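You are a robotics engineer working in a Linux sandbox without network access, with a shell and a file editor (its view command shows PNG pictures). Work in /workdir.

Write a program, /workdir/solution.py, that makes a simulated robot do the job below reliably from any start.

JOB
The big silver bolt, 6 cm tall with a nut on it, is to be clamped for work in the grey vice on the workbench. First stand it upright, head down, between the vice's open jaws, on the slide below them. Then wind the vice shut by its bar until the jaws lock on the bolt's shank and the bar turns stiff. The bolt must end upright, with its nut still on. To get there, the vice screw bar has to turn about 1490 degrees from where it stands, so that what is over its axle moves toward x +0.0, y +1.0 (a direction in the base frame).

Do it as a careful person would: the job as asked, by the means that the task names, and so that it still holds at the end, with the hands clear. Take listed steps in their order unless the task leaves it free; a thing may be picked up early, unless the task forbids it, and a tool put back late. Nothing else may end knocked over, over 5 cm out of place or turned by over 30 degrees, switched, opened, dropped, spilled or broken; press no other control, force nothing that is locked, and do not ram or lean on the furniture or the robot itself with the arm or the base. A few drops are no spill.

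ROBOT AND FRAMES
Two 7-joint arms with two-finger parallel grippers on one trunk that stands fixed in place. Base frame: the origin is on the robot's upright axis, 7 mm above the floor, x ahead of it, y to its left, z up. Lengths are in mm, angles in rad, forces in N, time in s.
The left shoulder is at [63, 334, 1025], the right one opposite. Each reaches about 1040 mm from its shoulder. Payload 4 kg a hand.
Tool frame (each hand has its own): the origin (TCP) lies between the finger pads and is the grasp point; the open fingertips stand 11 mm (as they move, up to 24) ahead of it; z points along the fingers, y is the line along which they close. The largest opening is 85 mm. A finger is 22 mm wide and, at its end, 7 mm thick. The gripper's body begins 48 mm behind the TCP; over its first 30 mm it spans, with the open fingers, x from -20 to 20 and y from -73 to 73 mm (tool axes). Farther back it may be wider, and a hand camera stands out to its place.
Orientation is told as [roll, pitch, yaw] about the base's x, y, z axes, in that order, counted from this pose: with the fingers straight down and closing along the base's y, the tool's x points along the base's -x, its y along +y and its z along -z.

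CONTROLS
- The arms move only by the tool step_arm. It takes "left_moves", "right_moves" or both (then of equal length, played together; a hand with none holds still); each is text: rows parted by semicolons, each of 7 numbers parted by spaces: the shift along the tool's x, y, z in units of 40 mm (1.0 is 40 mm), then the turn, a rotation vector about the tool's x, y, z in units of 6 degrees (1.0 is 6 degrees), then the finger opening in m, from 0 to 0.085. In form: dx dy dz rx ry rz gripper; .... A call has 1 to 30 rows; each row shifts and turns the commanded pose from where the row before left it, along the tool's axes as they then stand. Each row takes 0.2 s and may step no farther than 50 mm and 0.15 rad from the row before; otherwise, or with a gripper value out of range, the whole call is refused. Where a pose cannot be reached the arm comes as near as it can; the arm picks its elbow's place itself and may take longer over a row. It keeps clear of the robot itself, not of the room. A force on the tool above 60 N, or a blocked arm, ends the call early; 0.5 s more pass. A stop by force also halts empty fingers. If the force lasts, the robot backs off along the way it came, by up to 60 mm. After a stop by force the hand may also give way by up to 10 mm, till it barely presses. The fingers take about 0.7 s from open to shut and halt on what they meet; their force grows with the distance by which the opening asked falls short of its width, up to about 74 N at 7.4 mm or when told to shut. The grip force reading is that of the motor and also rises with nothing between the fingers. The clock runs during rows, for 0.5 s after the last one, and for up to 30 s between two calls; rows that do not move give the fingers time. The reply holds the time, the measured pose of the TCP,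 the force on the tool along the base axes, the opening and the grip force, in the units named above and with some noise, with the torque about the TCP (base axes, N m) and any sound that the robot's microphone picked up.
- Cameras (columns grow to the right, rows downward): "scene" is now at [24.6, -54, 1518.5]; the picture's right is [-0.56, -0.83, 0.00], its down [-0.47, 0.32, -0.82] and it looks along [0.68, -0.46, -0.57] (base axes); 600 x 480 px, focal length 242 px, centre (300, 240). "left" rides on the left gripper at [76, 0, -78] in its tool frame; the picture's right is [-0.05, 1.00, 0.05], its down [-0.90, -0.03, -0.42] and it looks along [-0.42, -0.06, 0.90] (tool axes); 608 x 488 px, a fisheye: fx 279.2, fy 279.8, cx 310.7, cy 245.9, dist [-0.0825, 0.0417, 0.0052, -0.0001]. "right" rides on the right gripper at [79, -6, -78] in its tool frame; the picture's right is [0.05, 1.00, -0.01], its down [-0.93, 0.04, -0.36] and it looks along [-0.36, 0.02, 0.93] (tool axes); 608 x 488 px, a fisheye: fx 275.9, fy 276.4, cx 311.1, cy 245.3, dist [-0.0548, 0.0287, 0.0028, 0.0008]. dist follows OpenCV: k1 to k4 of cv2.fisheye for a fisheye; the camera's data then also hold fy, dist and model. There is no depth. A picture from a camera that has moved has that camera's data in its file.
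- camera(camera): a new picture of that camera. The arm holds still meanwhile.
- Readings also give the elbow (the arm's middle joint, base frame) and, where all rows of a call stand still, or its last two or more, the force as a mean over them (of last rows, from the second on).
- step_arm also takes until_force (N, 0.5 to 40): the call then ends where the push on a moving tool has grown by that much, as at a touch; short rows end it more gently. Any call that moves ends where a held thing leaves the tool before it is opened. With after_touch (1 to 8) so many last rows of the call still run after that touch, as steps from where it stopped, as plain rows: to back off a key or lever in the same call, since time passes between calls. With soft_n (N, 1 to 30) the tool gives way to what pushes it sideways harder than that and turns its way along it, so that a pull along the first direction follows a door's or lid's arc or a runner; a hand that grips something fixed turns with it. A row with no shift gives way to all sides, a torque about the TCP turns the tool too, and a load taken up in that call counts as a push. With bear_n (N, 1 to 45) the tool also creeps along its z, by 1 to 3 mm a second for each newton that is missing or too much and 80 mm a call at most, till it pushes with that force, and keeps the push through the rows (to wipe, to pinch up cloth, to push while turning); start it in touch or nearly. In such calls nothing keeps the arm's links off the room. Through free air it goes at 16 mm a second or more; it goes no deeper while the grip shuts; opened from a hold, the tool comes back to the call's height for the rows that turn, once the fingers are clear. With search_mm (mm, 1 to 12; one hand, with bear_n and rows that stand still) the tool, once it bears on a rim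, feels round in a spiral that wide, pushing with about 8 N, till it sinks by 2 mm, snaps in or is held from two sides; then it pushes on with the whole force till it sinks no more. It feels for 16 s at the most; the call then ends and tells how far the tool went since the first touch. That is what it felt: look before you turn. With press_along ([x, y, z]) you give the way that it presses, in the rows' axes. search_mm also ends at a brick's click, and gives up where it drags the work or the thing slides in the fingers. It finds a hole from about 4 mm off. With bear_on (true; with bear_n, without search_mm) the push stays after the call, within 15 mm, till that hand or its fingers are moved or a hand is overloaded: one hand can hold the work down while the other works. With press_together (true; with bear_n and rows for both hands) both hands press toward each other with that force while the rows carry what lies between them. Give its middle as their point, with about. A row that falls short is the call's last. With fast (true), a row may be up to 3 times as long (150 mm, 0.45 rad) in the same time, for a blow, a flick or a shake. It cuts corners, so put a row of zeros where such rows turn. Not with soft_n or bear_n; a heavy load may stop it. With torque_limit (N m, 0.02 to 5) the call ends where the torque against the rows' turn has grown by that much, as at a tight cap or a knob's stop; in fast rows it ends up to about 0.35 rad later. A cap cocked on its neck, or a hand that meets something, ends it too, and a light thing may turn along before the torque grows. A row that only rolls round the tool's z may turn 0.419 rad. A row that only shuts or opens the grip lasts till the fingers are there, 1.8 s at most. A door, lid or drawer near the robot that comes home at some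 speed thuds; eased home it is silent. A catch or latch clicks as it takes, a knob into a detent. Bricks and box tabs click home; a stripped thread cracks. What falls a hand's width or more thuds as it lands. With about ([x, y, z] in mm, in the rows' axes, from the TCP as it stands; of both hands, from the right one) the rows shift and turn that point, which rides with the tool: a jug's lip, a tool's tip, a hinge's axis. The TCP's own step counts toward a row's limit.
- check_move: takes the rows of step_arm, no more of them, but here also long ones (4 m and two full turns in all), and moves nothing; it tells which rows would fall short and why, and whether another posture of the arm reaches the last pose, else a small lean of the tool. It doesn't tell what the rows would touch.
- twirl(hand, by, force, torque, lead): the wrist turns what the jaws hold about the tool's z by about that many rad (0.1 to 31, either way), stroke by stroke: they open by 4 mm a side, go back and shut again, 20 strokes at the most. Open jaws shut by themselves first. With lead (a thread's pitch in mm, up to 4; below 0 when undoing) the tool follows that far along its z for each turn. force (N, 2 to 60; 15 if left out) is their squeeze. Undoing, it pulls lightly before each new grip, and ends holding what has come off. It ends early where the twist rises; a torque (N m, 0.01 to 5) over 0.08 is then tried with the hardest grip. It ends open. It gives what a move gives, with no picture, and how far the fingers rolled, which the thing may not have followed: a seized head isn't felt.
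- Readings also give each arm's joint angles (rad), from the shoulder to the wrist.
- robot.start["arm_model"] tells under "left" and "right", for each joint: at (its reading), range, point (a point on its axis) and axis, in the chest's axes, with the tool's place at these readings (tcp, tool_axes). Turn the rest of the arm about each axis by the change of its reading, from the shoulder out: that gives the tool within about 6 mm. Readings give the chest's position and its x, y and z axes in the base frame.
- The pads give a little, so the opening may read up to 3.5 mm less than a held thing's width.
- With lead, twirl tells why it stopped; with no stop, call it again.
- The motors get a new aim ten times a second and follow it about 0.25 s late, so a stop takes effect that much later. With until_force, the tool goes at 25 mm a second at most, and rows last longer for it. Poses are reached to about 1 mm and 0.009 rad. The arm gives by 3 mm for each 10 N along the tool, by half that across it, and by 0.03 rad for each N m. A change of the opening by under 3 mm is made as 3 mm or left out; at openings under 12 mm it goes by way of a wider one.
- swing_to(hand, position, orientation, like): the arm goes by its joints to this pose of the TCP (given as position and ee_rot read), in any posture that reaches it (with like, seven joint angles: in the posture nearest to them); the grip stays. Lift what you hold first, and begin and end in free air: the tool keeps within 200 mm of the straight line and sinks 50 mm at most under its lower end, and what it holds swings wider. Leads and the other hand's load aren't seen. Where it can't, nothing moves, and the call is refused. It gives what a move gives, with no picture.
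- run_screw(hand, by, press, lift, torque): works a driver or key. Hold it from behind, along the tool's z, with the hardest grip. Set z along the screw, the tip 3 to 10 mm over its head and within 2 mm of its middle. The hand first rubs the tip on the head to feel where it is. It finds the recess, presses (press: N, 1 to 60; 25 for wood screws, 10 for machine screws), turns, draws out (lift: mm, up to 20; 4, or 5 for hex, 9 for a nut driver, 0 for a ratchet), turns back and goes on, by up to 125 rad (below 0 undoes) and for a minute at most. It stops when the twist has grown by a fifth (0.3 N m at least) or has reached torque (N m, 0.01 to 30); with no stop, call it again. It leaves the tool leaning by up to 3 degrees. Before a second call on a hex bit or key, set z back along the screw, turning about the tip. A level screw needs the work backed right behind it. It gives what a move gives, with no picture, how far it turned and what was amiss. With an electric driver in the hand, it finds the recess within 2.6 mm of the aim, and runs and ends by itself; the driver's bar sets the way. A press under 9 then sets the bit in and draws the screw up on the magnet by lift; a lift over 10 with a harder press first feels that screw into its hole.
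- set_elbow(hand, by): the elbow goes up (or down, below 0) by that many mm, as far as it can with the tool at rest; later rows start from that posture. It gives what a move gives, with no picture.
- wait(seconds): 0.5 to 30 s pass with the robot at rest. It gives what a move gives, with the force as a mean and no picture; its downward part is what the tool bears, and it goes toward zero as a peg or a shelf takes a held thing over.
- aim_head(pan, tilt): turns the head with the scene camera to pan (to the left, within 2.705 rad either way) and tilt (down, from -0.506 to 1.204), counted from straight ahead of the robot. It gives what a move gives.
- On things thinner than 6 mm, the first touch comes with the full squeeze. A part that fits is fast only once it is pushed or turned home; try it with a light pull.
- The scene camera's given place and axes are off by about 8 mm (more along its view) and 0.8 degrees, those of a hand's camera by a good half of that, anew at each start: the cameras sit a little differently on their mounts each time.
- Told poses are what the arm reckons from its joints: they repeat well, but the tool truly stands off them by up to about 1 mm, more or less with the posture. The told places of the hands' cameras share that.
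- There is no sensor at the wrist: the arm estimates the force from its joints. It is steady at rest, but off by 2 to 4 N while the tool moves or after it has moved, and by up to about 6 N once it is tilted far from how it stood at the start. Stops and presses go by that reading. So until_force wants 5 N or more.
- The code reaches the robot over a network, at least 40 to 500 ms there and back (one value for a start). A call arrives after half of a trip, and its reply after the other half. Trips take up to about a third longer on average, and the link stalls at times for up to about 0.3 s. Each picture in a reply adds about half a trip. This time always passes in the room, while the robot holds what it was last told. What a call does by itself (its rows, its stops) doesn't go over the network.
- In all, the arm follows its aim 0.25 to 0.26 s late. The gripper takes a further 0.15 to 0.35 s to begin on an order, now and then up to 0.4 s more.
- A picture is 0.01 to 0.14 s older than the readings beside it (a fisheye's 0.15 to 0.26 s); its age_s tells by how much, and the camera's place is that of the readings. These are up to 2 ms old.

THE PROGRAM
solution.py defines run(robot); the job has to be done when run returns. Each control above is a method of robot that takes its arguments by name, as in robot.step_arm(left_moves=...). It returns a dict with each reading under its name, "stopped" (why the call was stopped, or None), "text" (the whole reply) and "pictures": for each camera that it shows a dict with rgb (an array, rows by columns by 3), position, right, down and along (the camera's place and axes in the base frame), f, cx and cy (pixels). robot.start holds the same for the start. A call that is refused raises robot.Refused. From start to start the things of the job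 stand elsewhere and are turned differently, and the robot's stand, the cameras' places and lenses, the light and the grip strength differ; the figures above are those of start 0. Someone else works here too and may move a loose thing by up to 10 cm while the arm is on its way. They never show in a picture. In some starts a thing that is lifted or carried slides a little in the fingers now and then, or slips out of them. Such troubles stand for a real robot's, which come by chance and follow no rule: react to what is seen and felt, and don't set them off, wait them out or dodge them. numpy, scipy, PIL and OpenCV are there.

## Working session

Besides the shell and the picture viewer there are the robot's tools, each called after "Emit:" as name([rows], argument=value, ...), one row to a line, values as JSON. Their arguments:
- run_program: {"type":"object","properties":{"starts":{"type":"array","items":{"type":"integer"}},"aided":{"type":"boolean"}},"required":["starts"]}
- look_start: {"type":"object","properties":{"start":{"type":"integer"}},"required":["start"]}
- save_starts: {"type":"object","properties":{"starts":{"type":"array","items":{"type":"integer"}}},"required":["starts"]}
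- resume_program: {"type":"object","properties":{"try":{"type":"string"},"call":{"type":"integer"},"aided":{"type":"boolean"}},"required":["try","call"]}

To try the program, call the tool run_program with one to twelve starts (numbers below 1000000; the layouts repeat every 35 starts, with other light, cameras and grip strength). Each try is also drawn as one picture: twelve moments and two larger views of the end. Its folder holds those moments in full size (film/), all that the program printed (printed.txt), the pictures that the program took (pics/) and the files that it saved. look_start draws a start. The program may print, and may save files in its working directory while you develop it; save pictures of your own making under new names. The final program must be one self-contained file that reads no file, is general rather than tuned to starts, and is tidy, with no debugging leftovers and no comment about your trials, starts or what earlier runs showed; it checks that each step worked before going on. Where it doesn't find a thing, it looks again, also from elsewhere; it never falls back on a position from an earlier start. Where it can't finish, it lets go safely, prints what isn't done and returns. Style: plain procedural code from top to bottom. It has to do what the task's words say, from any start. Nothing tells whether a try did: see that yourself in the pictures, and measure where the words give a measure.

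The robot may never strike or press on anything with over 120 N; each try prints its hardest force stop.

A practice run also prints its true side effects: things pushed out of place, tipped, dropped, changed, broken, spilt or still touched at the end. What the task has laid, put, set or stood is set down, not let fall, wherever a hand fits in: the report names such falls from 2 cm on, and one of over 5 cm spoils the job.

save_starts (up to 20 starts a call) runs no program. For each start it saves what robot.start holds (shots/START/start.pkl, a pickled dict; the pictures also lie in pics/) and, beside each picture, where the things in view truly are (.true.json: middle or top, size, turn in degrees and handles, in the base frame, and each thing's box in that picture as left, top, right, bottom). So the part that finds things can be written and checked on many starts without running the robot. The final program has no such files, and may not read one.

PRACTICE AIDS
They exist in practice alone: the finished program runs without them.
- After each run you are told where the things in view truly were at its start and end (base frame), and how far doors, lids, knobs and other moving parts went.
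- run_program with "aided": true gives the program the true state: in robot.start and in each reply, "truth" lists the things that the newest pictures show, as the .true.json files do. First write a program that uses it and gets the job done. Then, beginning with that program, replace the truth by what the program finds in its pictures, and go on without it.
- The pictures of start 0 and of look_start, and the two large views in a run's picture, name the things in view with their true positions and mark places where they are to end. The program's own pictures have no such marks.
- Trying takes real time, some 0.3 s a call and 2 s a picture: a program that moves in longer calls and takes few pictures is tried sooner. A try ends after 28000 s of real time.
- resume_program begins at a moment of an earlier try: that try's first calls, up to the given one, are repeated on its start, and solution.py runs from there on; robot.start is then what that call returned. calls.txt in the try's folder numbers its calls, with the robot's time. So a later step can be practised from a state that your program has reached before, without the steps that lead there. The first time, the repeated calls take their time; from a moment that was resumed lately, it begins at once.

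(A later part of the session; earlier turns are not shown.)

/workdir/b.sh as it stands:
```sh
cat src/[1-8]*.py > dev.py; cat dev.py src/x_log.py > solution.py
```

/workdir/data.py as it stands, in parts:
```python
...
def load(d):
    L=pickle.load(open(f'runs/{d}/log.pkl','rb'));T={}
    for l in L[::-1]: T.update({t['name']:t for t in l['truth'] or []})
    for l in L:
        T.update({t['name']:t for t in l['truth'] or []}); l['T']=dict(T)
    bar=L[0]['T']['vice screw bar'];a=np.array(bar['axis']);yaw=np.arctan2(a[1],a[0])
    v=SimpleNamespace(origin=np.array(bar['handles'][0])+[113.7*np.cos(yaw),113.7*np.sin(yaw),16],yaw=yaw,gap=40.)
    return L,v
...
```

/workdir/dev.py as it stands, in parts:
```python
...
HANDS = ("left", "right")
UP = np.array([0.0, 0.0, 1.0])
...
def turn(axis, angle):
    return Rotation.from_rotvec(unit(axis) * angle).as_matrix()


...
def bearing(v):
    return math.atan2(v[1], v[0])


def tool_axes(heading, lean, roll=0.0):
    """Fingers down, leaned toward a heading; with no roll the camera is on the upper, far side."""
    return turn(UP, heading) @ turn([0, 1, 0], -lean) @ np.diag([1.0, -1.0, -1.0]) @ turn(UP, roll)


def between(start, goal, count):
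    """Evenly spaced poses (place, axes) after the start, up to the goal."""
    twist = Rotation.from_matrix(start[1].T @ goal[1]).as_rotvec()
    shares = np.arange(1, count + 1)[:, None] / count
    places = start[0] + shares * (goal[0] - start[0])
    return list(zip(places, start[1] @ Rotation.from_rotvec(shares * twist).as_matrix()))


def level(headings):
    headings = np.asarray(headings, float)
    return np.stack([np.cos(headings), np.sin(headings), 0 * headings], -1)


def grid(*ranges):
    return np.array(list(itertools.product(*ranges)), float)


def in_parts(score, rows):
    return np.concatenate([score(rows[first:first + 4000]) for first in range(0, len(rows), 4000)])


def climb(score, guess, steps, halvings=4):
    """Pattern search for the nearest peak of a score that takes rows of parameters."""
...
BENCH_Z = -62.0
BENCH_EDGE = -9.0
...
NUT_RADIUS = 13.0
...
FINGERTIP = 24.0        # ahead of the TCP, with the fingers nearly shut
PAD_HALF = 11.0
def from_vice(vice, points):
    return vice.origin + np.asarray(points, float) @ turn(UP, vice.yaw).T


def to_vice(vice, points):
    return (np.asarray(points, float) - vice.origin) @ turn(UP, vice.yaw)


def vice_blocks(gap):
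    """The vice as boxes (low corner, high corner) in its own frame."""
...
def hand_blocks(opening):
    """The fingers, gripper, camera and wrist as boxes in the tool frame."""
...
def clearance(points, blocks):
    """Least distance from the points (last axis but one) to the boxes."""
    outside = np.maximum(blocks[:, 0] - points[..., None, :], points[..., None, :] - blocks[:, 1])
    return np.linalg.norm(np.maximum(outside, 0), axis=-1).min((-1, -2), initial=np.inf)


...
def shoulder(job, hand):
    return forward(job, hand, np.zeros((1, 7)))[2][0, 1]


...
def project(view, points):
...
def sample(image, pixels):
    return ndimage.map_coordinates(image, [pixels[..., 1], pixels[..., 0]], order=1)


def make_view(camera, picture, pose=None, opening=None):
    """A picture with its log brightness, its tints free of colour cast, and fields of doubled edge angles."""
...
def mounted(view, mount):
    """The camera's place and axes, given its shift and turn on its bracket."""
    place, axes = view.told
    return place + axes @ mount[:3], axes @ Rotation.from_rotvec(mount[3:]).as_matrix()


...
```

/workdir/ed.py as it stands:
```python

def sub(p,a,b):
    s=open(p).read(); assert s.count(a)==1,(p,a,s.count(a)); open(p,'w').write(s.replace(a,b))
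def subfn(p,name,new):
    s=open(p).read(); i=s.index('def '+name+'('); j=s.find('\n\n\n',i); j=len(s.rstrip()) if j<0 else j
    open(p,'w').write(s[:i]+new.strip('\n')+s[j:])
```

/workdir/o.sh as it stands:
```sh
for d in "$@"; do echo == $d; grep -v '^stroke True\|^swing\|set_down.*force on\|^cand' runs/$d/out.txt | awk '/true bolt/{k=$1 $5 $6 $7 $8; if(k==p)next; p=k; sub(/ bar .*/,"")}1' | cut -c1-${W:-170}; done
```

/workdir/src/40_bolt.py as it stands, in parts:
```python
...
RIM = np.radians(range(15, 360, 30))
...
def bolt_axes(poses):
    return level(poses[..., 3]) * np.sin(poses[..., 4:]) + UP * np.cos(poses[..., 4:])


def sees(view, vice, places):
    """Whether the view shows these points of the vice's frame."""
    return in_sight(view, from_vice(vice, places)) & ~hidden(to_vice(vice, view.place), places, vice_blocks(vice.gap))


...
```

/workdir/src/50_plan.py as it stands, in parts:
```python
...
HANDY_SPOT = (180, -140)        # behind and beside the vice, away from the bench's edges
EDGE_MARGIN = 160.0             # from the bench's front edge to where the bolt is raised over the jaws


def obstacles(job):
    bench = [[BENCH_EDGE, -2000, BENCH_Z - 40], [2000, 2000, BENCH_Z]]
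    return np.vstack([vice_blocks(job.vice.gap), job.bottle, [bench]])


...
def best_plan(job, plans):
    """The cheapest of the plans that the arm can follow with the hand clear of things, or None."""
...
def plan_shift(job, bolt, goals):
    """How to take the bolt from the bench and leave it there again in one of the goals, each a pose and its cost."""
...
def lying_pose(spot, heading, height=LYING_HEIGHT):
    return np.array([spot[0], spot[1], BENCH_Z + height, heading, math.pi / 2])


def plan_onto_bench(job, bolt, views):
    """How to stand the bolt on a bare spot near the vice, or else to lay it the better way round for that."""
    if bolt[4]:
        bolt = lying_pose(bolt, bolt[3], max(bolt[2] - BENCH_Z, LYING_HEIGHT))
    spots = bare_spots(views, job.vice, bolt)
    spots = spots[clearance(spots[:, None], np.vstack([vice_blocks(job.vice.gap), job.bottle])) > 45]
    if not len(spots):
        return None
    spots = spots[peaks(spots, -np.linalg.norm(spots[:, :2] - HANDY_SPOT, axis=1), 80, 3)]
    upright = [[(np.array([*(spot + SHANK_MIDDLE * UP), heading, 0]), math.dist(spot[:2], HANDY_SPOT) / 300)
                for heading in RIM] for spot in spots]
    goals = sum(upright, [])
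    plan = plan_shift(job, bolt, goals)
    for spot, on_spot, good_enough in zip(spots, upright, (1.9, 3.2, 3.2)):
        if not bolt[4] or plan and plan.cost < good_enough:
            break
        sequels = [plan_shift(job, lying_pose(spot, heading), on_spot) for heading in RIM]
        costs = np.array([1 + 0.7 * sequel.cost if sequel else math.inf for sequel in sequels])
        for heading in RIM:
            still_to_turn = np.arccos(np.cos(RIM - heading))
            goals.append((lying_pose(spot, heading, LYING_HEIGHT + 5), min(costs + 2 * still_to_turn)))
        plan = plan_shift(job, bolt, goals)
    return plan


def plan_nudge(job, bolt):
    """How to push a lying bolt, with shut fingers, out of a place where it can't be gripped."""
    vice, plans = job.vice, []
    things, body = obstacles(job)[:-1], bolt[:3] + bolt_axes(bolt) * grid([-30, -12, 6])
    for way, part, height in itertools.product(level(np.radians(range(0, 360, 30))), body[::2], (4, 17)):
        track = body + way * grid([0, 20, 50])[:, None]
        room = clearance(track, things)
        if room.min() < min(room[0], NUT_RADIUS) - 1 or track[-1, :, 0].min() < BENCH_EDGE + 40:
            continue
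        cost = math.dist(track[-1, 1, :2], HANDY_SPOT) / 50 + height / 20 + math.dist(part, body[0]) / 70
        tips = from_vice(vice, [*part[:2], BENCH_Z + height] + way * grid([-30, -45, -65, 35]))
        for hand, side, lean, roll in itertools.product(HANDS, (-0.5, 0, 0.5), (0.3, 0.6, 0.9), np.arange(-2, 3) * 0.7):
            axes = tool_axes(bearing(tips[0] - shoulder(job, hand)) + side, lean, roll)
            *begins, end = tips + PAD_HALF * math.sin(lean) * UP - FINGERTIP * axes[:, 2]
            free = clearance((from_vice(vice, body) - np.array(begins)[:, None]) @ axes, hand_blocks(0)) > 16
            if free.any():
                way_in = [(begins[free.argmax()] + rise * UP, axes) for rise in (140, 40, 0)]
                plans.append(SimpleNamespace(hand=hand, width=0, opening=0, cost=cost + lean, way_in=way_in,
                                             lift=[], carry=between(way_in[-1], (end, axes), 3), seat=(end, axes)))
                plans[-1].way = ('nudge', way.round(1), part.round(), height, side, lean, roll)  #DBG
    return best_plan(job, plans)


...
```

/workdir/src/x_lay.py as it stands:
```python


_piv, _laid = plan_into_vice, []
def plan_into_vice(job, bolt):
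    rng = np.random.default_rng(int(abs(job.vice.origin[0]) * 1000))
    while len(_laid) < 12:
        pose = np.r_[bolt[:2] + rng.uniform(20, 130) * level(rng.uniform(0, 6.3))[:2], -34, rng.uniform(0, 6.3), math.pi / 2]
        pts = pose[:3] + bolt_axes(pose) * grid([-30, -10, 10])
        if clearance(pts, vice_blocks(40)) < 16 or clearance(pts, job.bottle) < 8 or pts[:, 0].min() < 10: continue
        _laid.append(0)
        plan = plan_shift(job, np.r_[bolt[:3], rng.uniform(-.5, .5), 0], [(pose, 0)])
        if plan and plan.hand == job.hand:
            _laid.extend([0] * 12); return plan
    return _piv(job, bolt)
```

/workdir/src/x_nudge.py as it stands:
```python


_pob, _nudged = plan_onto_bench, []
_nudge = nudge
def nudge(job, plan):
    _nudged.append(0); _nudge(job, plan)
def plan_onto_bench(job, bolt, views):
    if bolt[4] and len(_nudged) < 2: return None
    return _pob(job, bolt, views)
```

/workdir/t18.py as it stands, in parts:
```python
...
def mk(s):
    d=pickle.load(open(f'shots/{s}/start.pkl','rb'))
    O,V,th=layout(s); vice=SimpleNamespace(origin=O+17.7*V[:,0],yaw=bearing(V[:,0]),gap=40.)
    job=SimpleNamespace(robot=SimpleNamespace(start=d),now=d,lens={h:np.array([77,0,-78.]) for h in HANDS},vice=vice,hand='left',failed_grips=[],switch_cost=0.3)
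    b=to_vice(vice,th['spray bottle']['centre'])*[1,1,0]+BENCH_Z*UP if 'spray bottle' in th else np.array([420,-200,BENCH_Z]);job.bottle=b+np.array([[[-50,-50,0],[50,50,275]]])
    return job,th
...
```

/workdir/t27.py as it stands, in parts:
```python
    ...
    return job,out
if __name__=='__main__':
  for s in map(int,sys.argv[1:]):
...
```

```bash
cd /workdir; python - <<'E'
from ed import *
subfn('src/40_bolt.py','bare_spots','''def is_bare(views, vice, bolt, places):
    """Whether these places of the bench have nothing on them but the bolt, if that."""
    white, count = 0, 0
    for view in views:
        seen = sees(view, vice, places)
        white += seen * sample(view.white, project(view, from_vice(vice, places)))
        count += seen
    under_bolt = np.linalg.norm(places[..., None, :] - bolt[:3] - bolt_axes(bolt) * grid([-32, -12, 8]), axis=-1)
    return (white > 0.45 * count) | (under_bolt.min(-1) < 22)


def bare_spots(views, vice, bolt):
    spots = grid(range(50, 400, 20), range(-500, 300, 20), [BENCH_Z])
    places = spots[:, None] + np.vstack([radius * level(RIM) for radius in (8, 22, 36)])
    return spots[is_bare(views, vice, bolt, places).all(1)]
''')
subfn('src/50_plan.py','plan_nudge','''def plan_nudge(job, bolt, views):
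    """How to push a lying bolt, with shut fingers and over bare bench, out of a place where it can't be gripped."""
    vice, plans = job.vice, []
    body = bolt[:3] + bolt_axes(bolt) * grid([-30, -12, 6])
    for way, part, height in itertools.product(level(np.radians(range(0, 360, 30))), body[::2], (4, 17)):
        track = body + way * grid([0, 20, 50])[:, None]
        room = clearance(track, obstacles(job)[:-1])
        if room.min() < min(room[0], NUT_RADIUS) - 1 or track[-1, :, 0].min() < BENCH_EDGE + 40:
            continue
        lane = [*part[:2], BENCH_Z] + way * grid(range(-75, 66, 10))
        cost = math.dist(track[-1, 1, :2], HANDY_SPOT) / 50 + height / 20 + math.dist(part, body[0]) / 70
        cost += 0.5 * sum(~is_bare(views, vice, bolt, lane) & (clearance(lane[:, None], vice_blocks(vice.gap)) > 15))
        tips = from_vice(vice, [*part[:2], BENCH_Z + height] + way * grid([-30, -45, -65, 35]))
        for hand, (side, lean, roll) in itertools.product(HANDS, NUDGE_TURNS):
            axes = tool_axes(bearing(tips[0] - shoulder(job, hand)) + side, lean, roll)
            places = tips + PAD_HALF * math.sin(lean) * UP - FINGERTIP * axes[:, 2]
            off_bolt = clearance((from_vice(vice, body) - places[:-1, None]) @ axes, hand_blocks(0)) > NUT_RADIUS + 3
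            if off_bolt.any():
                way_in = [(places[off_bolt.argmax()] + rise * UP, axes) for rise in (140, 40, 0)]
                push = between(way_in[-1], (places[-1], axes), 3)
                plans.append(SimpleNamespace(hand=hand, width=0, opening=0, cost=cost + lean, way_in=way_in,
                                             lift=[], carry=push, seat=push[-1]))
                plans[-1].way = ('nudge', way.round(1), part.round(), height, side, lean, roll)  #DBG
    return best_plan(job, plans)
''')
sub('src/50_plan.py','''where the bolt is raised over the jaws
''','''where the bolt is raised over the jaws
NUDGE_TURNS = grid((-0.5, 0, 0.5), (0.3, 0.6, 0.9), np.linspace(-1.4, 1.4, 5))
''')
sub('src/70_work.py','plan_nudge(job, bolt)','plan_nudge(job, bolt, views)')
E
sh b.sh
cat > t31.py <<'E'
from t18 import *
dev.is_bare=lambda views,vice,bolt,places: np.ones(places.shape[:-1],bool)
for s in map(int,sys.argv[1:]):
    rng=np.random.default_rng(s+50)
    job,th=mk(s);b=to_vice(job.vice,th['axle bolt']['centre']);b[0]=max(b[0],151);t=time.time();r='';bad=[]
    while len(r)<10:
        a=rng.uniform(0,6.3)
        pose=np.r_[b[:2]+rng.choice([60,80,100,130,180])*level(a)[:2],-51,rng.uniform(0,6.3),1.57]
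        pts=pose[:3]+bolt_axes(pose)*grid([-30,-10,10])
        if clearance(pts,vice_blocks(40))<13 or clearance(pts,job.bottle)<3 or pts[:,0].min()<0: continue
        p=plan_shift(job,pose,[(lying_pose([170,-140],h,16),0) for h in RIM])
        q=p or plan_nudge(job,pose,[])
        r+='-' if q is None else 'n' if p is None else 'E' if p.width>40 else 'N' if p.width>20 else 'S'
        if q is None: bad.append((int(pose[0]),int(pose[1]),int(math.degrees(pose[3]))))
    print(s,r,*bad,job.bottle[0].mean(0)[:2].round() if bad else '',flush=True)
E
(python t31.py $(seq 0 17) > o1.txt & python t31.py $(seq 18 34) > o2.txt; wait); cat o1.txt o2.txt
```

```text
0 SESSSNSEES 
1 SSSSSSSSSS 
2 SEESENSESS 
3 SSNSSESSSN 
4 SSSSSNSESE 
5 SENn-EESSN (367, -144, 183) [ 420. -200.]
6 SSSSEESSSS 
7 NnNnn-ESSN (309, -152, 198) [ 420. -200.]
8 SNNNSSNSSN 
9 SEENnESSEN 
10 NNSSSESNSE 
11 SNESSNNEEN 
12 SESSSSSSSS 
13 SSSSSSSSSS 
14 ESSSSSSSSS 
15 SNNNNSSNSN 
16 SSSSSNNSSS 
17 n-NSnSNN-n (164, -67, 294) (297, -42, 198) [ 420. -200.]
18 SSSSSSSSSS 
19 SSSSSSSNSS 
20 SSSSSSENSS 
21 nSESSSSSSE 
22 SSEEEESESS 
23 SnNSSSSSSS 
24 SSSE--ESEN (395, -113, 284) (395, -67, 325) [ 420. -200.]
25 SNNESSSSSS 
26 nNSSEnNSSn 
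27 SEESESSSSS 
28 SSSENSENSE 
29 NSESEESSSE 
30 SSSSSSSSSS 
31 SnEENEnnNn 
32 SSSSSSSSNS 
33 NSSSSSSSNS 
34 SSSSSSSENS 
```

```bash
cd /workdir; python - <<'E'
from ed import *
sub('src/50_plan.py','(0.3, 0.6, 0.9), np.lin','(0.3, 0.6, 0.9, 1.1), np.lin')
E
sh b.sh; (python t31.py 17 7 5 > o1.txt & python t31.py 24 31 > o2.txt; wait); cat o1.txt o2.txt; cat src/x_lay.py src/x_nudge.py >> solution.py
```

```text
17 nnNSnSNN-n (297, -42, 198) [ 420. -200.]
7 NnNnn-ESSN (309, -152, 198) [ 420. -200.]
5 SENn-EESSN (367, -144, 183) [ 420. -200.]
24 SSSE--ESEN (395, -113, 284) (395, -67, 325) [ 420. -200.]
31 SnEENEnnNn 
```

Emit:
run_program(starts=[17,31,23,30], aided=true)

```text
start 17: the program ran to its end; ended at 640 s after 263 calls; force stops 0; side effects: none; picture: runs/028_start17/film.png
truly, at the start (base frame, mm): axle bolt middle [771.0, -3.0, 900.0], turned 155.0 degrees; vice jaws top [715.0, 146.0, 932.0], turned -91.0 degrees; vice screw bar middle [620.0, 147.0, 916.0], turned to 2280.0 degrees (shut 0.0, open 200.0)
truly, at the end (base frame, mm): axle bolt middle [726.0, 145.0, 962.0], turned -46.0 degrees; vice jaws top [715.0, 146.0, 932.0], turned -91.0 degrees; vice screw bar middle [647.0, 147.0, 916.0], turned to 703.1 degrees (shut 0.0, open 200.0)
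truly, parts that move: vice screw bar turns from 0 (shut) to 200 (open) degrees: 2280 at the start, 703.1 to 2280 on the way, 703.1 at the end; vice jaw slides from 0 (shut) to 80 (open) mm: 38 at the start, 11.7 to 38 on the way, 11.7 at the end; spray bottle trigger turns from 0 (shut) to 20 (open) degrees: -0 at the start, -0 to -0 on the way, -0 at the end; cleaner power switch turns from -9 (shut) to 9 (open) degrees: -9 at the start, -9 to -9 on the way, -9 at the end; cleaner start button slides from 0 (shut) to 2 (open) mm: -0 at the start, -0 to -0 on the way, -0 at the end; cleaner timer dial turns from 0 (shut) to 180 (open) degrees: 0 at the start, 0 to 0 on the way, 0 at the end
Done: the bolt stands clamped in the vice.

start 31: the program ran to its end; ended at 945 s after 362 calls; force stops 0; side effects: grease brush was pushed out of place; picture: runs/028_start31/film.png
truly, at the start (base frame, mm): axle bolt middle [841.0, -105.0, 883.0], turned 93.0 degrees; vice screw bar middle [548.0, -15.0, 900.0], turned to 2280.0 degrees (shut 0.0, open 200.0); vice jaw middle [644.0, -27.0, 916.0], slid to 38.0 (shut 0.0, open 80.0); scouring pad middle [727.0, -399.0, 859.0]
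truly, at the end (base frame, mm): axle bolt middle [652.0, -29.0, 945.0], turned 128.0 degrees; vice jaws top [641.0, -26.0, 916.0], turned -97.0 degrees; vice screw bar middle [574.0, -18.0, 900.0], turned to 703.0 degrees (shut 0.0, open 200.0)
truly, parts that move: vice screw bar turns from 0 (shut) to 200 (open) degrees: 2280 at the start, 703 to 2280 on the way, 703 at the end; vice jaw slides from 0 (shut) to 80 (open) mm: 38 at the start, 11.7 to 38 on the way, 11.7 at the end; spray bottle trigger turns from 0 (shut) to 20 (open) degrees: -0 at the start, -0 to -0 on the way, -0 at the end; cleaner power switch turns from -9 (shut) to 9 (open) degrees: -9 at the start, -9 to -9 on the way, -9 at the end; cleaner start button slides from 0 (shut) to 2 (open) mm: -0 at the start, -0 to -0 on the way, -0 at the end; cleaner timer dial turns from 0 (shut) to 180 (open) degrees: 0 at the start, 0 to 0 on the way, 0 at the end; cleaner lid turns from 0 (shut) to 105 (open) degrees: -0 at the start, -0 to -0 on the way, -0 at the end; parts scale tare button slides from 0 (shut) to 2 (open) mm: -0 at the start, -0 to -0 on the way, -0 at the end
Done: the bolt stands clamped in the vice.

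start 23: the program ran to its end; ended at 805 s after 289 calls; force stops 0; side effects: none; picture: runs/028_start23/film.png
truly, at the start (base frame, mm): axle bolt middle [550.0, -480.0, 895.0], turned 83.0 degrees; vice screw bar middle [388.0, -364.0, 911.0], turned to 2280.0 degrees (shut 0.0, open 200.0); vice jaw middle [485.0, -362.0, 927.0], slid to 38.0 (shut 0.0, open 80.0); axle nut middle [550.0, -480.0, 881.0], turned 83.0 degrees; grease brush middle [614.0, -555.0, 873.0], turned 20.0 degrees; scouring pad middle [620.0, -718.0, 870.0]; spray bottle trigger middle [824.0, -478.0, 1090.0], turned to -0.0 degrees (shut 0.0, open 20.0); spray bottle middle [827.0, -515.0, 1000.0], turned -84.0 degrees; grease tin middle [741.0, -750.0, 885.0], turned -115.0 degrees
truly, at the end (base frame, mm): vice jaws top [482.0, -362.0, 927.0], turned -89.0 degrees; vice screw bar middle [414.0, -363.0, 911.0], turned to 701.7 degrees (shut 0.0, open 200.0)
truly, parts that move: vice screw bar turns from 0 (shut) to 200 (open) degrees: 2280 at the start, 701.7 to 2280 on the way, 701.7 at the end; vice jaw slides from 0 (shut) to 80 (open) mm: 38 at the start, 11.7 to 38 on the way, 11.7 at the end; spray bottle trigger turns from 0 (shut) to 20 (open) degrees: -0 at the start, -0 to -0 on the way, -0 at the end; cleaner power switch turns from -9 (shut) to 9 (open) degrees: -9 at the start, -9 to -9 on the way, -9 at the end; cleaner start button slides from 0 (shut) to 2 (open) mm: -0 at the start, -0 to -0 on the way, -0 at the end; cleaner timer dial turns from 0 (shut) to 180 (open) degrees: 0 at the start, 0 to 0 on the way, 0 at the end
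Done: the bolt stands clamped in the vice.

start 30: the program ran to its end; ended at 876 s after 291 calls; force stops 0; side effects: none; picture: runs/028_start30/film.png
truly, at the start (base frame, mm): axle bolt middle [553.0, -129.0, 896.0], turned -125.0 degrees; vice jaws top [492.0, 41.0, 928.0], turned -129.0 degrees; vice screw bar middle [418.0, 99.0, 912.0], turned to 2280.0 degrees (shut 0.0, open 200.0); vice jaw middle [494.0, 39.0, 928.0], slid to 38.0 (shut 0.0, open 80.0); axle nut middle [553.0, -129.0, 882.0], turned -125.0 degrees; scouring pad middle [367.0, -321.0, 871.0]; grease brush middle [529.0, -206.0, 874.0], turned 6.0 degrees
truly, at the end (base frame, mm): axle bolt middle [502.0, 36.0, 958.0], turned -174.0 degrees; vice screw bar middle [439.0, 83.0, 912.0], turned to 702.6 degrees (shut 0.0, open 200.0)
truly, parts that move: vice screw bar turns from 0 (shut) to 200 (open) degrees: 2280 at the start, 702.6 to 2280 on the way, 702.6 at the end; vice jaw slides from 0 (shut) to 80 (open) mm: 38 at the start, 11.7 to 38 on the way, 11.7 at the end; cleaner power switch turns from -9 (shut) to 9 (open) degrees: -9 at the start, -9 to -9 on the way, -9 at the end; cleaner timer dial turns from 0 (shut) to 180 (open) degrees: 0 at the start, 0 to 0 on the way, 0 at the end; cleaner start button slides from 0 (shut) to 2 (open) mm: -0 at the start, -0 to -0 on the way, -0 at the end; cleaner lid turns from 0 (shut) to 105 (open) degrees: -0 at the start, -0 to -0 on the way, -0 at the end; spray bottle trigger turns from 0 (shut) to 20 (open) degrees: -0 at the start, -0 to -0 on the way, -0 at the end; parts scale tare button slides from 0 (shut) to 2 (open) mm: -0 at the start, -0 to -0 on the way, -0 at the end
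Done: the bolt stands clamped in the vice.
```

```bash
cd /workdir; W=120 sh o.sh $(ls runs | grep ^028) | grep -v '^bolt \[\|^check\|wind_shut\|^fit\|sweep\|^stroke\|^tip\|^The bolt lies\|^seated\|still_there\|between_jaws'
```

```text
== 028_start17
    find_bolt 79.7 true bolt [  39.8 -147.3  -30.9] 0
plan left (16.0, 0.0, 45, array([ 125.4, -179.5,  -34. ,    3.2,    1.6]), array([45., 47.])) 2.15
   ! transfer 118.9 row 9 (left hand): the held thing left the tool [ 0.5  0.  -0.7] [  31. -147.   34.] [-0.5, -1.4, -0
The bolt slipped out of the fingers.
transfer False [  31. -147.  127.]
    find_bolt 129.8 true bolt [  16.3 -184.6  -44.9] 81
plan left ('nudge', array([0.9, 0.5, 0. ]), array([  23., -168.,  -47.]), 4, 0.0, 0.3, 0.6999999999999997) 5.05
   ! let_go 168.1  [  -0.9    0.3 -100.1] [  47. -147.   27.] [-1.3, 0.9, -1.9] 0.0 [0.421, 1.248, -0.093, 0.019, 0.065,
    find_bolt 174.8 true bolt [  60.1 -169.   -48.9] 90
plan left ('nudge', array([1., 0., 0.]), array([  78., -164.,  -50.]), 4, 0.5, 0.6, 0.0) 2.32
   ! let_go 211.6  [ -0.9   0.6 -40.5] [  98. -164.   87.] [-1.1, -1.3, -1.0] 0.0 [0.546, 1.211, 0.511, 0.023, -0.19, 1.
    find_bolt 222.0 true bolt [ 113.2 -182.3  -48.9] 90
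plan right (25.0, 0.2, 45, array([ 170. , -140. ,  -46. ,    0.8,    1.6]), array([40., 40.])) 7.42
    find_bolt 304.5 true bolt [ 114.2 -182.2  -49.1] 90
plan right (16.0, 0.0, 45, array([ 170. , -140. ,  -20.5,    0.8,    0. ]), array([35., 55.])) 1.28
transfer True [ 159. -152.  127.]
    find_bolt 365.3 true bolt [ 168.4 -142.2  -31.1] 0
plan right [15. 44.] 0.64
transfer True [-31.   0. 127.]
Done: the bolt stands clamped in the vice.
== 028_start23
   ! lift_clear 1.4  [ -1.4   1.5 -24.4] None [0.0, -0.4, -0.9] 85.1 [0.822, 0.771, 0.007, 0.307, -0.005, 2.058, 2.321]
    find_bolt 90.4 true bolt [  46.1 -119.9  -30.9] 0
plan right (16.0, 0.0, 45, array([  30.7, -158.6,  -34. ,    4.1,    1.6]), array([45., 52.])) 1.55
transfer True [  21. -164.  127.]
    find_bolt 158.4 true bolt [  46.2 -155.9  -48.9] 91
plan right ('nudge', array([0.9, 0.5, 0. ]), array([  57., -141.,  -50.]), 4, 0.5, 0.3, 1.4) 2.32
    find_bolt 210.1 true bolt [  99.7 -139.3  -48.9] 91
plan right ('nudge', array([1., 0., 0.]), array([ 113., -127.,  -51.]), 4, 0.5, 0.3, 1.4) 1.1
    find_bolt 259.3 true bolt [ 154.5 -145.7  -48.9] 91
plan right (16.0, 0.0, 45, array([ 150. , -120. ,  -20.5,    5. ,    0. ]), array([45., 45.])) 1.23
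   ! take_bolt 302.1 row 2 (right hand): force on [-0.5 -3.2 12.3] [ 133. -157.  -23.] [0.1, 2.9, 3.1] 31.7 
plan right (25.0, 0.2, 45, array([ 150. , -120. ,  -46. ,    3.4,    1.6]), array([10., 10.])) 2.4
   ! take_bolt 359.8 row 2 (right hand): force on [-1.8 -1.  12.2] [ 164. -142.  -23.] [0.4, 0.1, 3.2] 41.2 
plan right (60.0, 0.8, 45, array([ 150. , -120. ,  -46. ,    3.9,    1.6]), array([3., 3.])) 2.88
transfer True [ 157. -112.  127.]
    find_bolt 438.1 true bolt [ 157.4 -112.8  -48.9] 91
plan right (16.0, 0.0, 45, array([ 150. , -120. ,  -20.5,    5. ,    0. ]), array([45., 45.])) 1.23
transfer True [ 145. -105.  127.]
    find_bolt 501.9 true bolt [ 144.3 -113.4  -30.9] 0
plan right [60.  8.] 0.14
transfer True [-21.   0. 127.]
Done: the bolt stands clamped in the vice.
== 028_start30
    find_bolt 94.9 true bolt [135.  -94.5 -31.4] 0
plan right (16.0, 0.0, 80, array([176.9,   6.8, -34. ,   5.9,   1.6]), array([55., 55.])) 1.9
transfer True [182.  -5. 127.]
    find_bolt 176.7 true bolt [177.6  26.1 -49.4] 92
plan right ('nudge', array([-0., -1.,  0.]), array([163.,  36., -51.]), 4, 0.5, 0.3, 1.4) 3.35
    find_bolt 238.2 true bolt [188.3 -20.5 -49.4] 92
plan right ('nudge', array([-0., -1.,  0.]), array([171., -26., -52.]), 4, 0.0, 0.3, 1.4) 1.92
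    find_bolt 294.2 true bolt [200.  -71.5 -49.4] 91
plan right (16.0, 0.0, 45, array([ 110. , -140. ,  -46. ,    6. ,    1.6]), array([6., 6.])) 2.13
   ! take_bolt 338.8  [ 0.5 -0.7  7.2] [207. -65. -28.] [-1.2, -0.9, 9.6] 32.5 [0.515, 0.75, 0.384, 1.271, -0.272, 1.084
   ! take_bolt 342.2  [ 0.1 -1.5 -5.9] [187. -94. 146.] [1.2, 0.6, -1.4] 32.5 [0.529, 0.559, 0.424, 1.044, -0.211, 1.492
plan right (25.0, 0.2, 45, array([ 110. , -140. ,  -46. ,    6. ,    1.6]), array([3., 3.])) 2.39
   ! take_bolt 394.7 row 2 (right hand): force on [ 0.1  0.8 10.3] [190. -80. -26.] [0.6, -0.9, 2.4] 41.5 
plan right (60.0, 0.8, 45, array([ 110. , -140. ,  -46. ,    6. ,    1.6]), array([15., 15.])) 3.0
transfer True [  99. -138.  127.]
    find_bolt 476.2 true bolt [  98.4 -138.3  -49.4] 91
plan right (16.0, 0.0, 45, array([ 230. , -200. ,  -20.5,    6. ,    0. ]), array([25., 65.])) 1.3
transfer True [ 214. -196.  127.]
    find_bolt 554.1 true bolt [ 229.2 -199.7  -31.4] 0
plan right [0. 8.] 0.01
transfer True [-21.   1. 127.]
Done: the bolt stands clamped in the vice.
== 028_start31
    find_bolt 84.7 true bolt [189.8 -54.3 -32.6] 0
plan right (16.0, 0.0, 45, array([ 230.7, -144.1,  -34. ,    4.7,    1.6]), array([55., 55.])) 1.52
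transfer True [ 223. -152.  127.]
    find_bolt 144.6 true bolt [ 292.4 -133.1  -50.6] 97
plan right ('nudge', array([-0.9,  0.5,  0. ]), array([ 280., -120.,  -55.]), 4, 0.5, 1.1, 0.6999999999999997) 2.91
    find_bolt 190.8 true bolt [224.  -71.6 -50.6] 91
plan right ('nudge', array([-0.5, -0.9,  0. ]), array([220., -53., -53.]), 4, 0.5, 0.9, -0.7) 1.73
    find_bolt 259.6 true bolt [ 210.6 -121.4  -50.6] 91
plan right (25.0, 0.2, 45, array([ 150. , -220. ,  -46. ,    5.5,    1.6]), array([30., 30.])) 4.67
   ! take_bolt 299.7  [ 2.5 -0.8  7.5] [ 194. -120.  -27.] [-1.8, 1.2, 9.4] 41.5 [0.394, 1.016, 0.25, 0.857, 0.082, 0.83
   ! take_bolt 303.1  [-0.7 -0.7 -6.3] [ 128. -125.  136.] [0.2, 0.2, 0.4] 41.5 [0.442, 0.742, 0.251, 0.887, 0.099, 1.08
plan right (16.0, 1.46, 45, array([ 150. , -220. ,  -46. ,    4.5,    1.6]), array([23., 23.])) 4.77
   ! take_bolt 347.5  [-0.  -0.6  5. ] [ 213. -130.  -25.] [-2.1, -1.0, 7.3] 32.3 [0.119, 1.157, -0.03, 0.471, -0.133, 1
   ! take_bolt 351.0  [-0.2 -0.3 -5.8] [ 163. -154.  145.] [0.0, 1.1, 0.4] 32.3 [0.099, 0.942, -0.03, 0.387, -0.131, 1.4
plan right (25.0, 0.2, 45, array([ 150. , -220. ,  -46. ,    5.5,    1.6]), array([30., 30.])) 8.3
   ! take_bolt 397.4  [0.2 0.7 6.5] [ 191. -120.  -28.] [-1.0, 0.5, 8.0] 40.8 [0.241, 1.011, -0.168, 0.876, 0.539, 0.859
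   ! take_bolt 400.5  [-0.   0.8 -6.1] [ 128. -124.  136.] [1.3, 0.7, 0.1] 40.8 [0.246, 0.749, -0.229, 0.883, 0.501, 1.1
plan right (60.0, 0.8, 45, array([ 130. , -220. ,  -46. ,    5.5,    1.6]), array([60., 60.])) 6.49
transfer True [ 115. -220.  127.]
    find_bolt 473.6 true bolt [ 122.5 -213.1  -50.6] 90
plan right (60.0, 0.8, 45, array([ 170. , -220. ,  -46. ,    4.5,    1.6]), array([15., 15.])) 3.0
   ! set_grip 513.4  [0.5 0.5 4. ] [ 122. -213.  -36.] [-1.1, 1.6, 6.7] 59.8 [-0.195, 1.004, -0.607, 0.946, 0.403, 1.08,
   ! transfer 516.1  [-0.6 -1.3 -3.9] [ 121. -215.    1.] [0.6, 2.7, -0.6] 59.8 [-0.187, 0.967, -0.607, 0.895, 0.386, 1.
The bolt could not be set down, so it is put back.
transfer False [ 122. -213.  127.]
    find_bolt 532.6 true bolt [ 122.3 -212.1  -50.6] 90
plan right (60.0, 0.8, 45, array([ 170. , -220. ,  -46. ,    4.5,    1.6]), array([15., 15.])) 3.0
   ! let_go 586.4  [ -0.8   1.3 -35.7] [ 171. -207.   92.] [0.5, 0.5, 1.6] 76.2 [0.15, 1.164, -0.208, 0.044, 0.339, 1.70
transfer True [ 171. -207.   92.]
    find_bolt 594.3 true bolt [ 194.  -213.9  -50.6] 90
plan right (16.0, 0.0, 45, array([ 170. , -220. ,  -20.5,    5.5,    0. ]), array([35., 55.])) 1.33
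transfer True [ 158. -208.  127.]
    find_bolt 653.6 true bolt [ 170.5 -219.6  -32.6] 0
plan right [ 0. 20.] 0.2
transfer True [-24.  -0. 127.]
Done: the bolt stands clamped in the vice.
```

```bash
cd /workdir; cat > t32.py <<'E'
import pickle,sys,cv2,numpy as np
from dev import *
ims=[]
for d in sys.argv[1:]:
    L=pickle.load(open(f'runs/{d}/log.pkl','rb')); last=None;k=0;row=[]
    for e in L:
        if e['tag']!='find_bolt': continue
        v=SimpleNamespace(**e['vice']);T={t['name']:t for t in e['truth']}
        if 'grease brush' in T:
            b=T['grease brush'];c=(tuple(b['centre']),b['yaw'])
            if c!=last: print(d,e['now']['clock'],to_vice(v,b['centre']).round(),round(b['yaw']-math.degrees(v.yaw)))
            last=c
        if k%4==1:
            im=cv2.resize(np.ascontiguousarray(e['pic']['rgb'][130:370,185:425,::-1]),(200,200),interpolation=cv2.INTER_AREA); cv2.putText(im,f"{d[-2:]} {e['now']['clock']}",(3,12),0,.4,(0,0,255),1); row.append(im)
        k+=1
    ims.append(np.hstack((row+[row[0]*0]*6)[:6]))
cv2.imwrite('v/a.png',np.vstack(ims))
E
python t32.py 028_start31 028_start30 028_start23 027_start17 027_start0
```

```text
028_start31 84.7 [ 187. -168.  -54.] -2
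028_start31 144.6 [ 182. -171.  -54.] -5
028_start31 190.8 [ 103. -152.  -54.] 8
028_start31 259.6 [ 102. -151.  -54.] -5
028_start31 308.2 [  96. -151.  -54.] -5
028_start31 357.9 [  93. -152.  -54.] -5
028_start31 406.2 [  89. -152.  -54.] -4
028_start31 473.6 [  91. -152.  -54.] -4
028_start31 532.6 [  99. -153.  -54.] -3
028_start31 594.3 [ 100. -152.  -54.] 0
028_start30 94.9 [ 165. -169.  -53.] 45
028_start30 350.5 [ 163. -171.  -53.] 44
028_start30 406.2 [ 162. -171.  -53.] 44
028_start23 90.4 [ 108. -197.  -53.] 19
028_start23 259.3 [ 109. -199.  -53.] 17
028_start23 313.2 [ 118. -198.  -53.] 17
028_start23 368.5 [ 119. -198.  -53.] 17
028_start23 438.1 [ 122. -196.  -53.] 16
027_start17 80.4 [  82. -227.  -54.] -4
027_start17 144.4 [  82. -231.  -54.] -5
027_start17 186.4 [ 100. -230.  -54.] -17
027_start17 226.6 [ 143. -210.  -54.] -28
027_start17 267.9 [ 141. -204.  -54.] -29
027_start17 314.9 [ 137. -198.  -54.] -29
027_start17 446.1 [ 142. -193.  -52.] -23
027_start17 504.2 [ 142. -194.  -52.] -23
027_start17 562.5 [ 136. -187.  -52.] -22
027_start17 622.4 [ 130. -182.  -52.] -21
027_start17 675.3 [ 123. -184.  -52.] -19
027_start17 746.3 [ 123. -187.  -52.] -17
027_start0 87.7 [ 125. -175.  -52.] 6
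027_start0 246.4 [ 124. -177.  -52.] -9
027_start0 292.2 [ 123. -176.  -52.] -9
```

View /workdir/v/a.png

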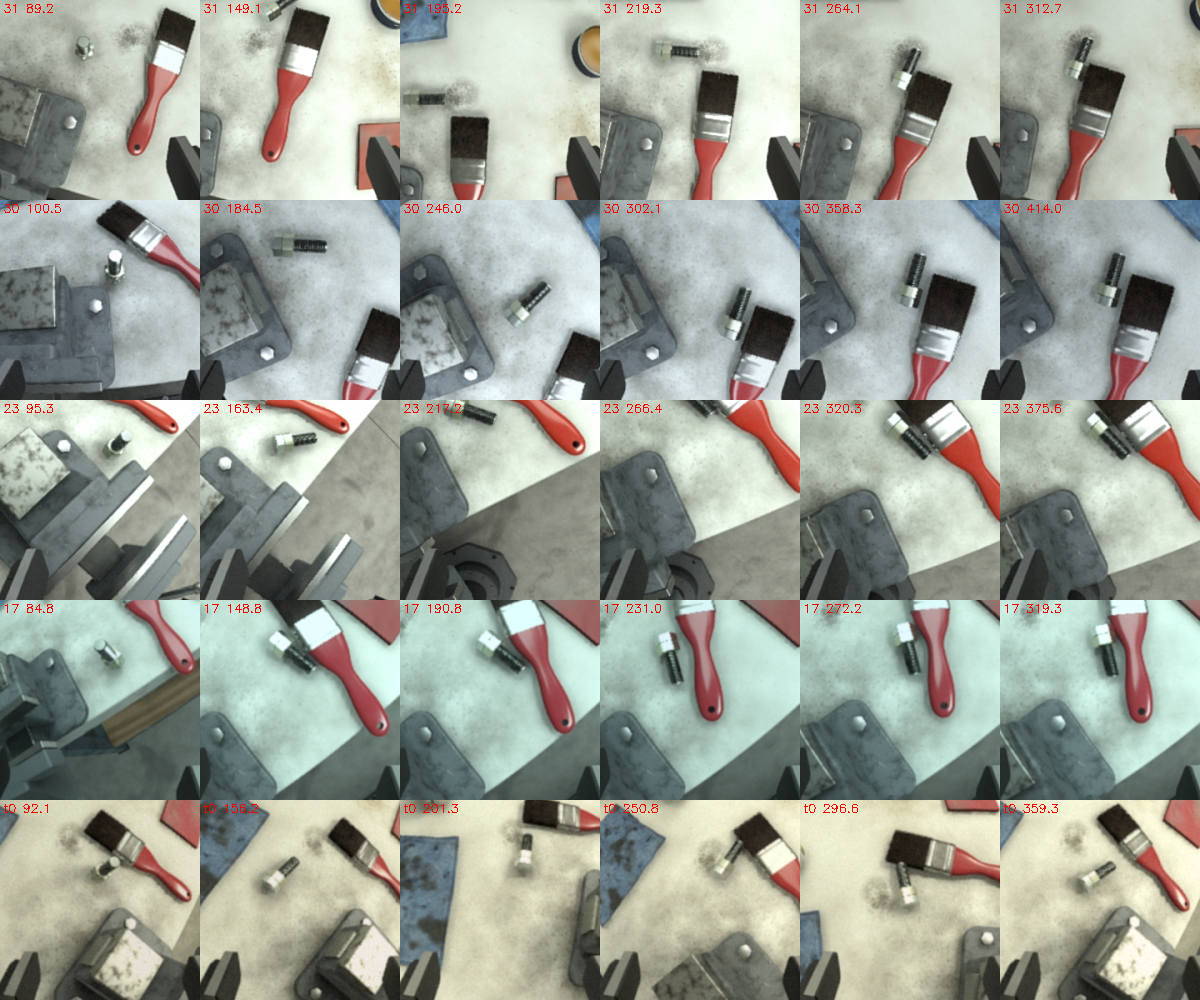

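```bash
cd /workdir; cat > t33.py <<'E'
import pickle,sys,cv2,numpy as np,glob
from dev import *
def groups(d):
    L=pickle.load(open(f'runs/{d}/log.pkl','rb')); G=[]
    E=[e for e in L if e['tag']=='find_bolt']
    for k in range(0,len(E)-3,4):
        views=[]
        for e in E[k:k+4]:
            w=make_view(e['cam'],e['pic']); w.place,w.axes=mounted(w,e['mount'][e['cam']]); views.append(w)
        v=SimpleNamespace(**e['vice']);T={t['name']:t for x in E[k:k+4] for t in x['truth']}
        yield views,v,T
if __name__=='__main__':
  rows=[[],[],[]]
  for d,n in (('028_start31',4),('028_start30',3),('028_start23',4),('027_start17',1),('027_start0',3),('025_start849',0)):
    views,v,T=list(itertools.islice(groups(d),n+1))[n]
    g=grid(range(0,400,2),range(-320,80,2),[BENCH_Z+10]);P=from_vice(v,g)
    rgb=np.mean([np.stack([sample(w.rgb[...,c],project(w,P)) for c in (2,1,0)],-1) for w in views],0)
    S=np.array([sees(w,v,g) for w in views])
    W=np.array([sample(w.white,project(w,P)) for w in views])
    B=np.array([sample(w.brightness-np.percentile(w.brightness,95),project(w,P)) for w in views])
    R=np.array([sample(w.tint[...,0]-w.tint[...,2],project(w,P)) for w in views])
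    occ=(((B<-1.2)|(R>0.4))*S).sum(0)/np.maximum(S.sum(0),1)
    rows[0].append(rgb.reshape(200,200,3));rows[1].append(np.repeat((W*S).max(0).reshape(200,200,1)*255,3,2));rows[2].append(np.repeat(occ.reshape(200,200,1)*255,3,2))
  cv2.imwrite('v/a.png',np.vstack([np.hstack(r) for r in rows]).astype('uint8'))
E
python t33.py
```

```text
(no output)
```

View /workdir/v/a.png

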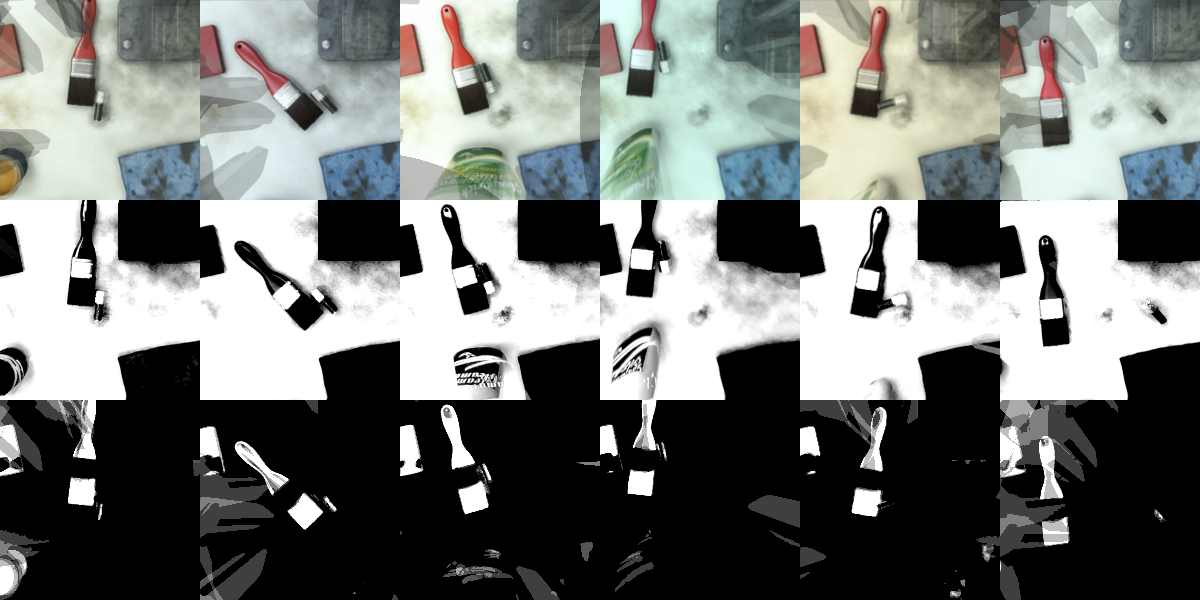

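```bash
cd /workdir; python - <<'E'
from ed import *
import re
s=open('src/40_bolt.py').read()
s=s[:s.index('def is_bare')]+'''def brush_points(views, vice):
    """Points over the brush, the low thing near the vice, known by its slim red handle and dark bristles."""
    along = np.arange(-108, 109, 8)
    half_width = np.interp(along, [-108, -70, -35, -10, 10], [7, 13, 9, 15, 25])
    handle, bristles = along < 14, along > 58
    corner, size = np.array([-60, -450, BENCH_Z + 10]), 280
    places = from_vice(vice, corner + 2 * grid(range(size), range(size), [0]).reshape(size, size, 3))
    white = np.max([sample(view.white, project(view, places)) for view in views], 0)
    red = np.mean([sample(view.tint[..., 0] - view.tint[..., 1], project(view, places)) > 0.35 for view in views], 0)

    def lines(poses, across):
        x, y, heading = poses.T[..., None, None]
        return np.stack([x, y, 0 * x], -1) + along[:, None] * level(heading) \\
            + across[..., None] * level(heading + math.pi / 2)

    def likeness(poses):
        cells = lines(poses, grid([-1, 1, -1, 1]) * (half_width + grid([-4, -4, 4, 4])))[..., 1::-1] / 2
        bright, ruddy = sample(white, cells), sample(red, cells[:, :2]).mean(1)
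        contrast = bright[:, 2:].min(1) - bright[:, :2].mean(1)
        return (contrast + ruddy)[:, handle].mean(1) + (contrast - ruddy)[:, bristles].mean(1)

    guesses = np.array([[*(8 * cell + 60 * level(heading)[:2]), heading] for cell in np.argwhere(red[::4, ::4] > 0.6)
                        for heading in np.radians(range(0, 360, 6))])
    if len(guesses):
        pose, support = climb(likeness, guesses[in_parts(likeness, guesses).argmax()], [3, 3, 0.04], 2)
        print('brush', np.round(pose[:2] + corner[:2]), round(math.degrees(pose[2])), round(support, 2))  #DBG
        if support > 1:
            return lines(pose[None], grid([-1, 0, 1]) * half_width).reshape(-1, 3) + corner + 7 * UP
    return np.empty((0, 3))


def bare_spots(views, vice, bolt):
    """Spots of the bench with nothing round them but the bolt, if that."""
    spots = grid(range(50, 400, 20), range(-500, 300, 20), [BENCH_Z])
    places = spots[:, None] + np.vstack([radius * level(RIM) for radius in (8, 22, 36)])
    white, count = 0, 0
    for view in views:
        seen = sees(view, vice, places)
        white += seen * sample(view.white, project(view, from_vice(vice, places)))
        count += seen
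    under_bolt = np.linalg.norm(places[..., None, :] - bolt[:3] - bolt_axes(bolt) * grid([-32, -12, 8]), axis=-1)
    return spots[((white > 0.45 * count) | (under_bolt.min(2) < 22)).all(1)]


'''
open('src/40_bolt.py','w').write(s)
E
sh b.sh; cat > t34.py <<'E'
from t33 import *
import io,contextlib,time
for d in sys.argv[1:]:
    r=[]
    for views,v,T in itertools.islice(groups(d),6):
        f=io.StringIO();t=time.time()
        with contextlib.redirect_stdout(f): p=brush_points(views,v)
        sup=f.getvalue().split()[-1:] 
        if not len(p): r.append(f'none{sup}');continue
        if 'grease brush' not in T: r.append(f'?{sup}');continue
        b=T['grease brush'];c=to_vice(v,b['centre']);h=math.radians(b['yaw'])-v.yaw
        e=(p.mean(0)-c)@turn(UP,h)
        r.append(f"{e[0]:.0f},{e[1]:.0f},{(math.degrees(bearing(p[55]-p[28])-h)+180)%360-180:.0f}:{sup[0]}")
    print(d[-9:],*r,round(time.time()-t,1),flush=True)
E
(python t34.py $(ls runs | grep '^028\|^025\|^026') > o1.txt & python t34.py $(ls runs | grep '^027\|^023\|^020') > o2.txt; wait); cat o1.txt o2.txt
```

```text
_start849 -4,5,-1:1.92 -4,3,-0:2.63 -4,3,-0:2.41 -4,2,-0:2.68 -2,-0,1:2.5 -2,0,1:1.97 0.2
_start849 -5,4,-0:1.51 -4,2,-1:2.43 -4,1,-1:2.63 -2,-0,-0:2.03 0.2
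8_start17 -4,1,-0:1.8 -2,0,1:2.06 -1,-1,1:1.99 -3,0,-0:1.71 -1,0,1:2.38 -1,2,-1:2.15 0.2
8_start23 -4,2,0:1.81 -3,2,0:2.12 -5,2,0:2.19 -5,0,-0:1.99 -2,1,-0:2.18 -4,1,0:2.18 0.2
8_start30 -2,1,-0:1.94 -4,2,-1:1.87 -3,1,-1:1.8 -2,2,-0:1.61 -3,1,0:1.7 -2,1,0:1.66 0.2
8_start31 -4,1,0:2.39 -3,0,0:2.39 13,4,-3:1.36 none['0.75'] -3,3,-1:1.51 none['0.8'] 0.1
0_start12 -2,1,0:2.3 1,-2,-0:2.2 1,-2,-0:2.21 -0,-1,-0:2.17 0.2
20_start2 -2,3,-1:1.62 -2,3,-1:1.67 -2,3,-1:1.66 -3,2,0:1.75 -3,2,0:1.61 -2,2,0:1.86 0.2
0_start24 -4,-1,1:1.24 -4,-1,1:1.21 -4,-0,-0:1.68 -4,-0,-0:1.67 0.2
start1073 -1,0,0:2.02 0.2
_start849 -4,3,-0:2.35 -2,-2,1:2.29 0.2
27_start0 -3,3,-1:1.66 none['0.86'] none['0.61'] 7,7,-4:1.35 11,5,-2:1.4 -3,3,-1:1.48 0.2
7_start17 -4,1,-1:1.8 -1,1,-1:2.04 -2,-0,0:2.01 -2,0,-0:1.91 -3,1,0:1.79 -3,-0,1:1.83 0.2
7_start25 none['0.96'] none['0.96'] 0.2
27_start6 1,-1,0:2.19 -1,-1,0:2.39 -3,-1,0:2.34 -0,-1,0:2.3 -3,-1,-0:2.07 -2,-0,0:2.3 0.3
27_start9 6,1,-1:1.77 -3,2,-0:2.1 -3,2,-0:2.05 -3,2,-0:2.04 -3,2,-0:2.01 -3,0,-0:2.11 0.2
```

```bash
cd /workdir; cat > t35.py <<'E'
from t33 import *
ims=[]
for d,n in (('028_start31',3),('028_start31',5),('027_start0',1),('027_start0',2),('027_start25',0),('020_start24',0)):
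    views,v,T=list(itertools.islice(groups(d),n+1))[n]
    P=from_vice(v,grid(range(-60,340,2),range(-380,20,2),[BENCH_Z+10]))
    white=np.max([sample(w.white,project(w,P)) for w in views],0).reshape(200,200)
    red=np.mean([sample(w.tint[...,0]-w.tint[...,1],project(w,P))>0.35 for w in views],0).reshape(200,200)
    ims.append(np.vstack([white,red])*255)
cv2.imwrite('v/a.png',np.hstack(ims).astype('uint8'))
E
python t35.py
```

```text
(no output)
```

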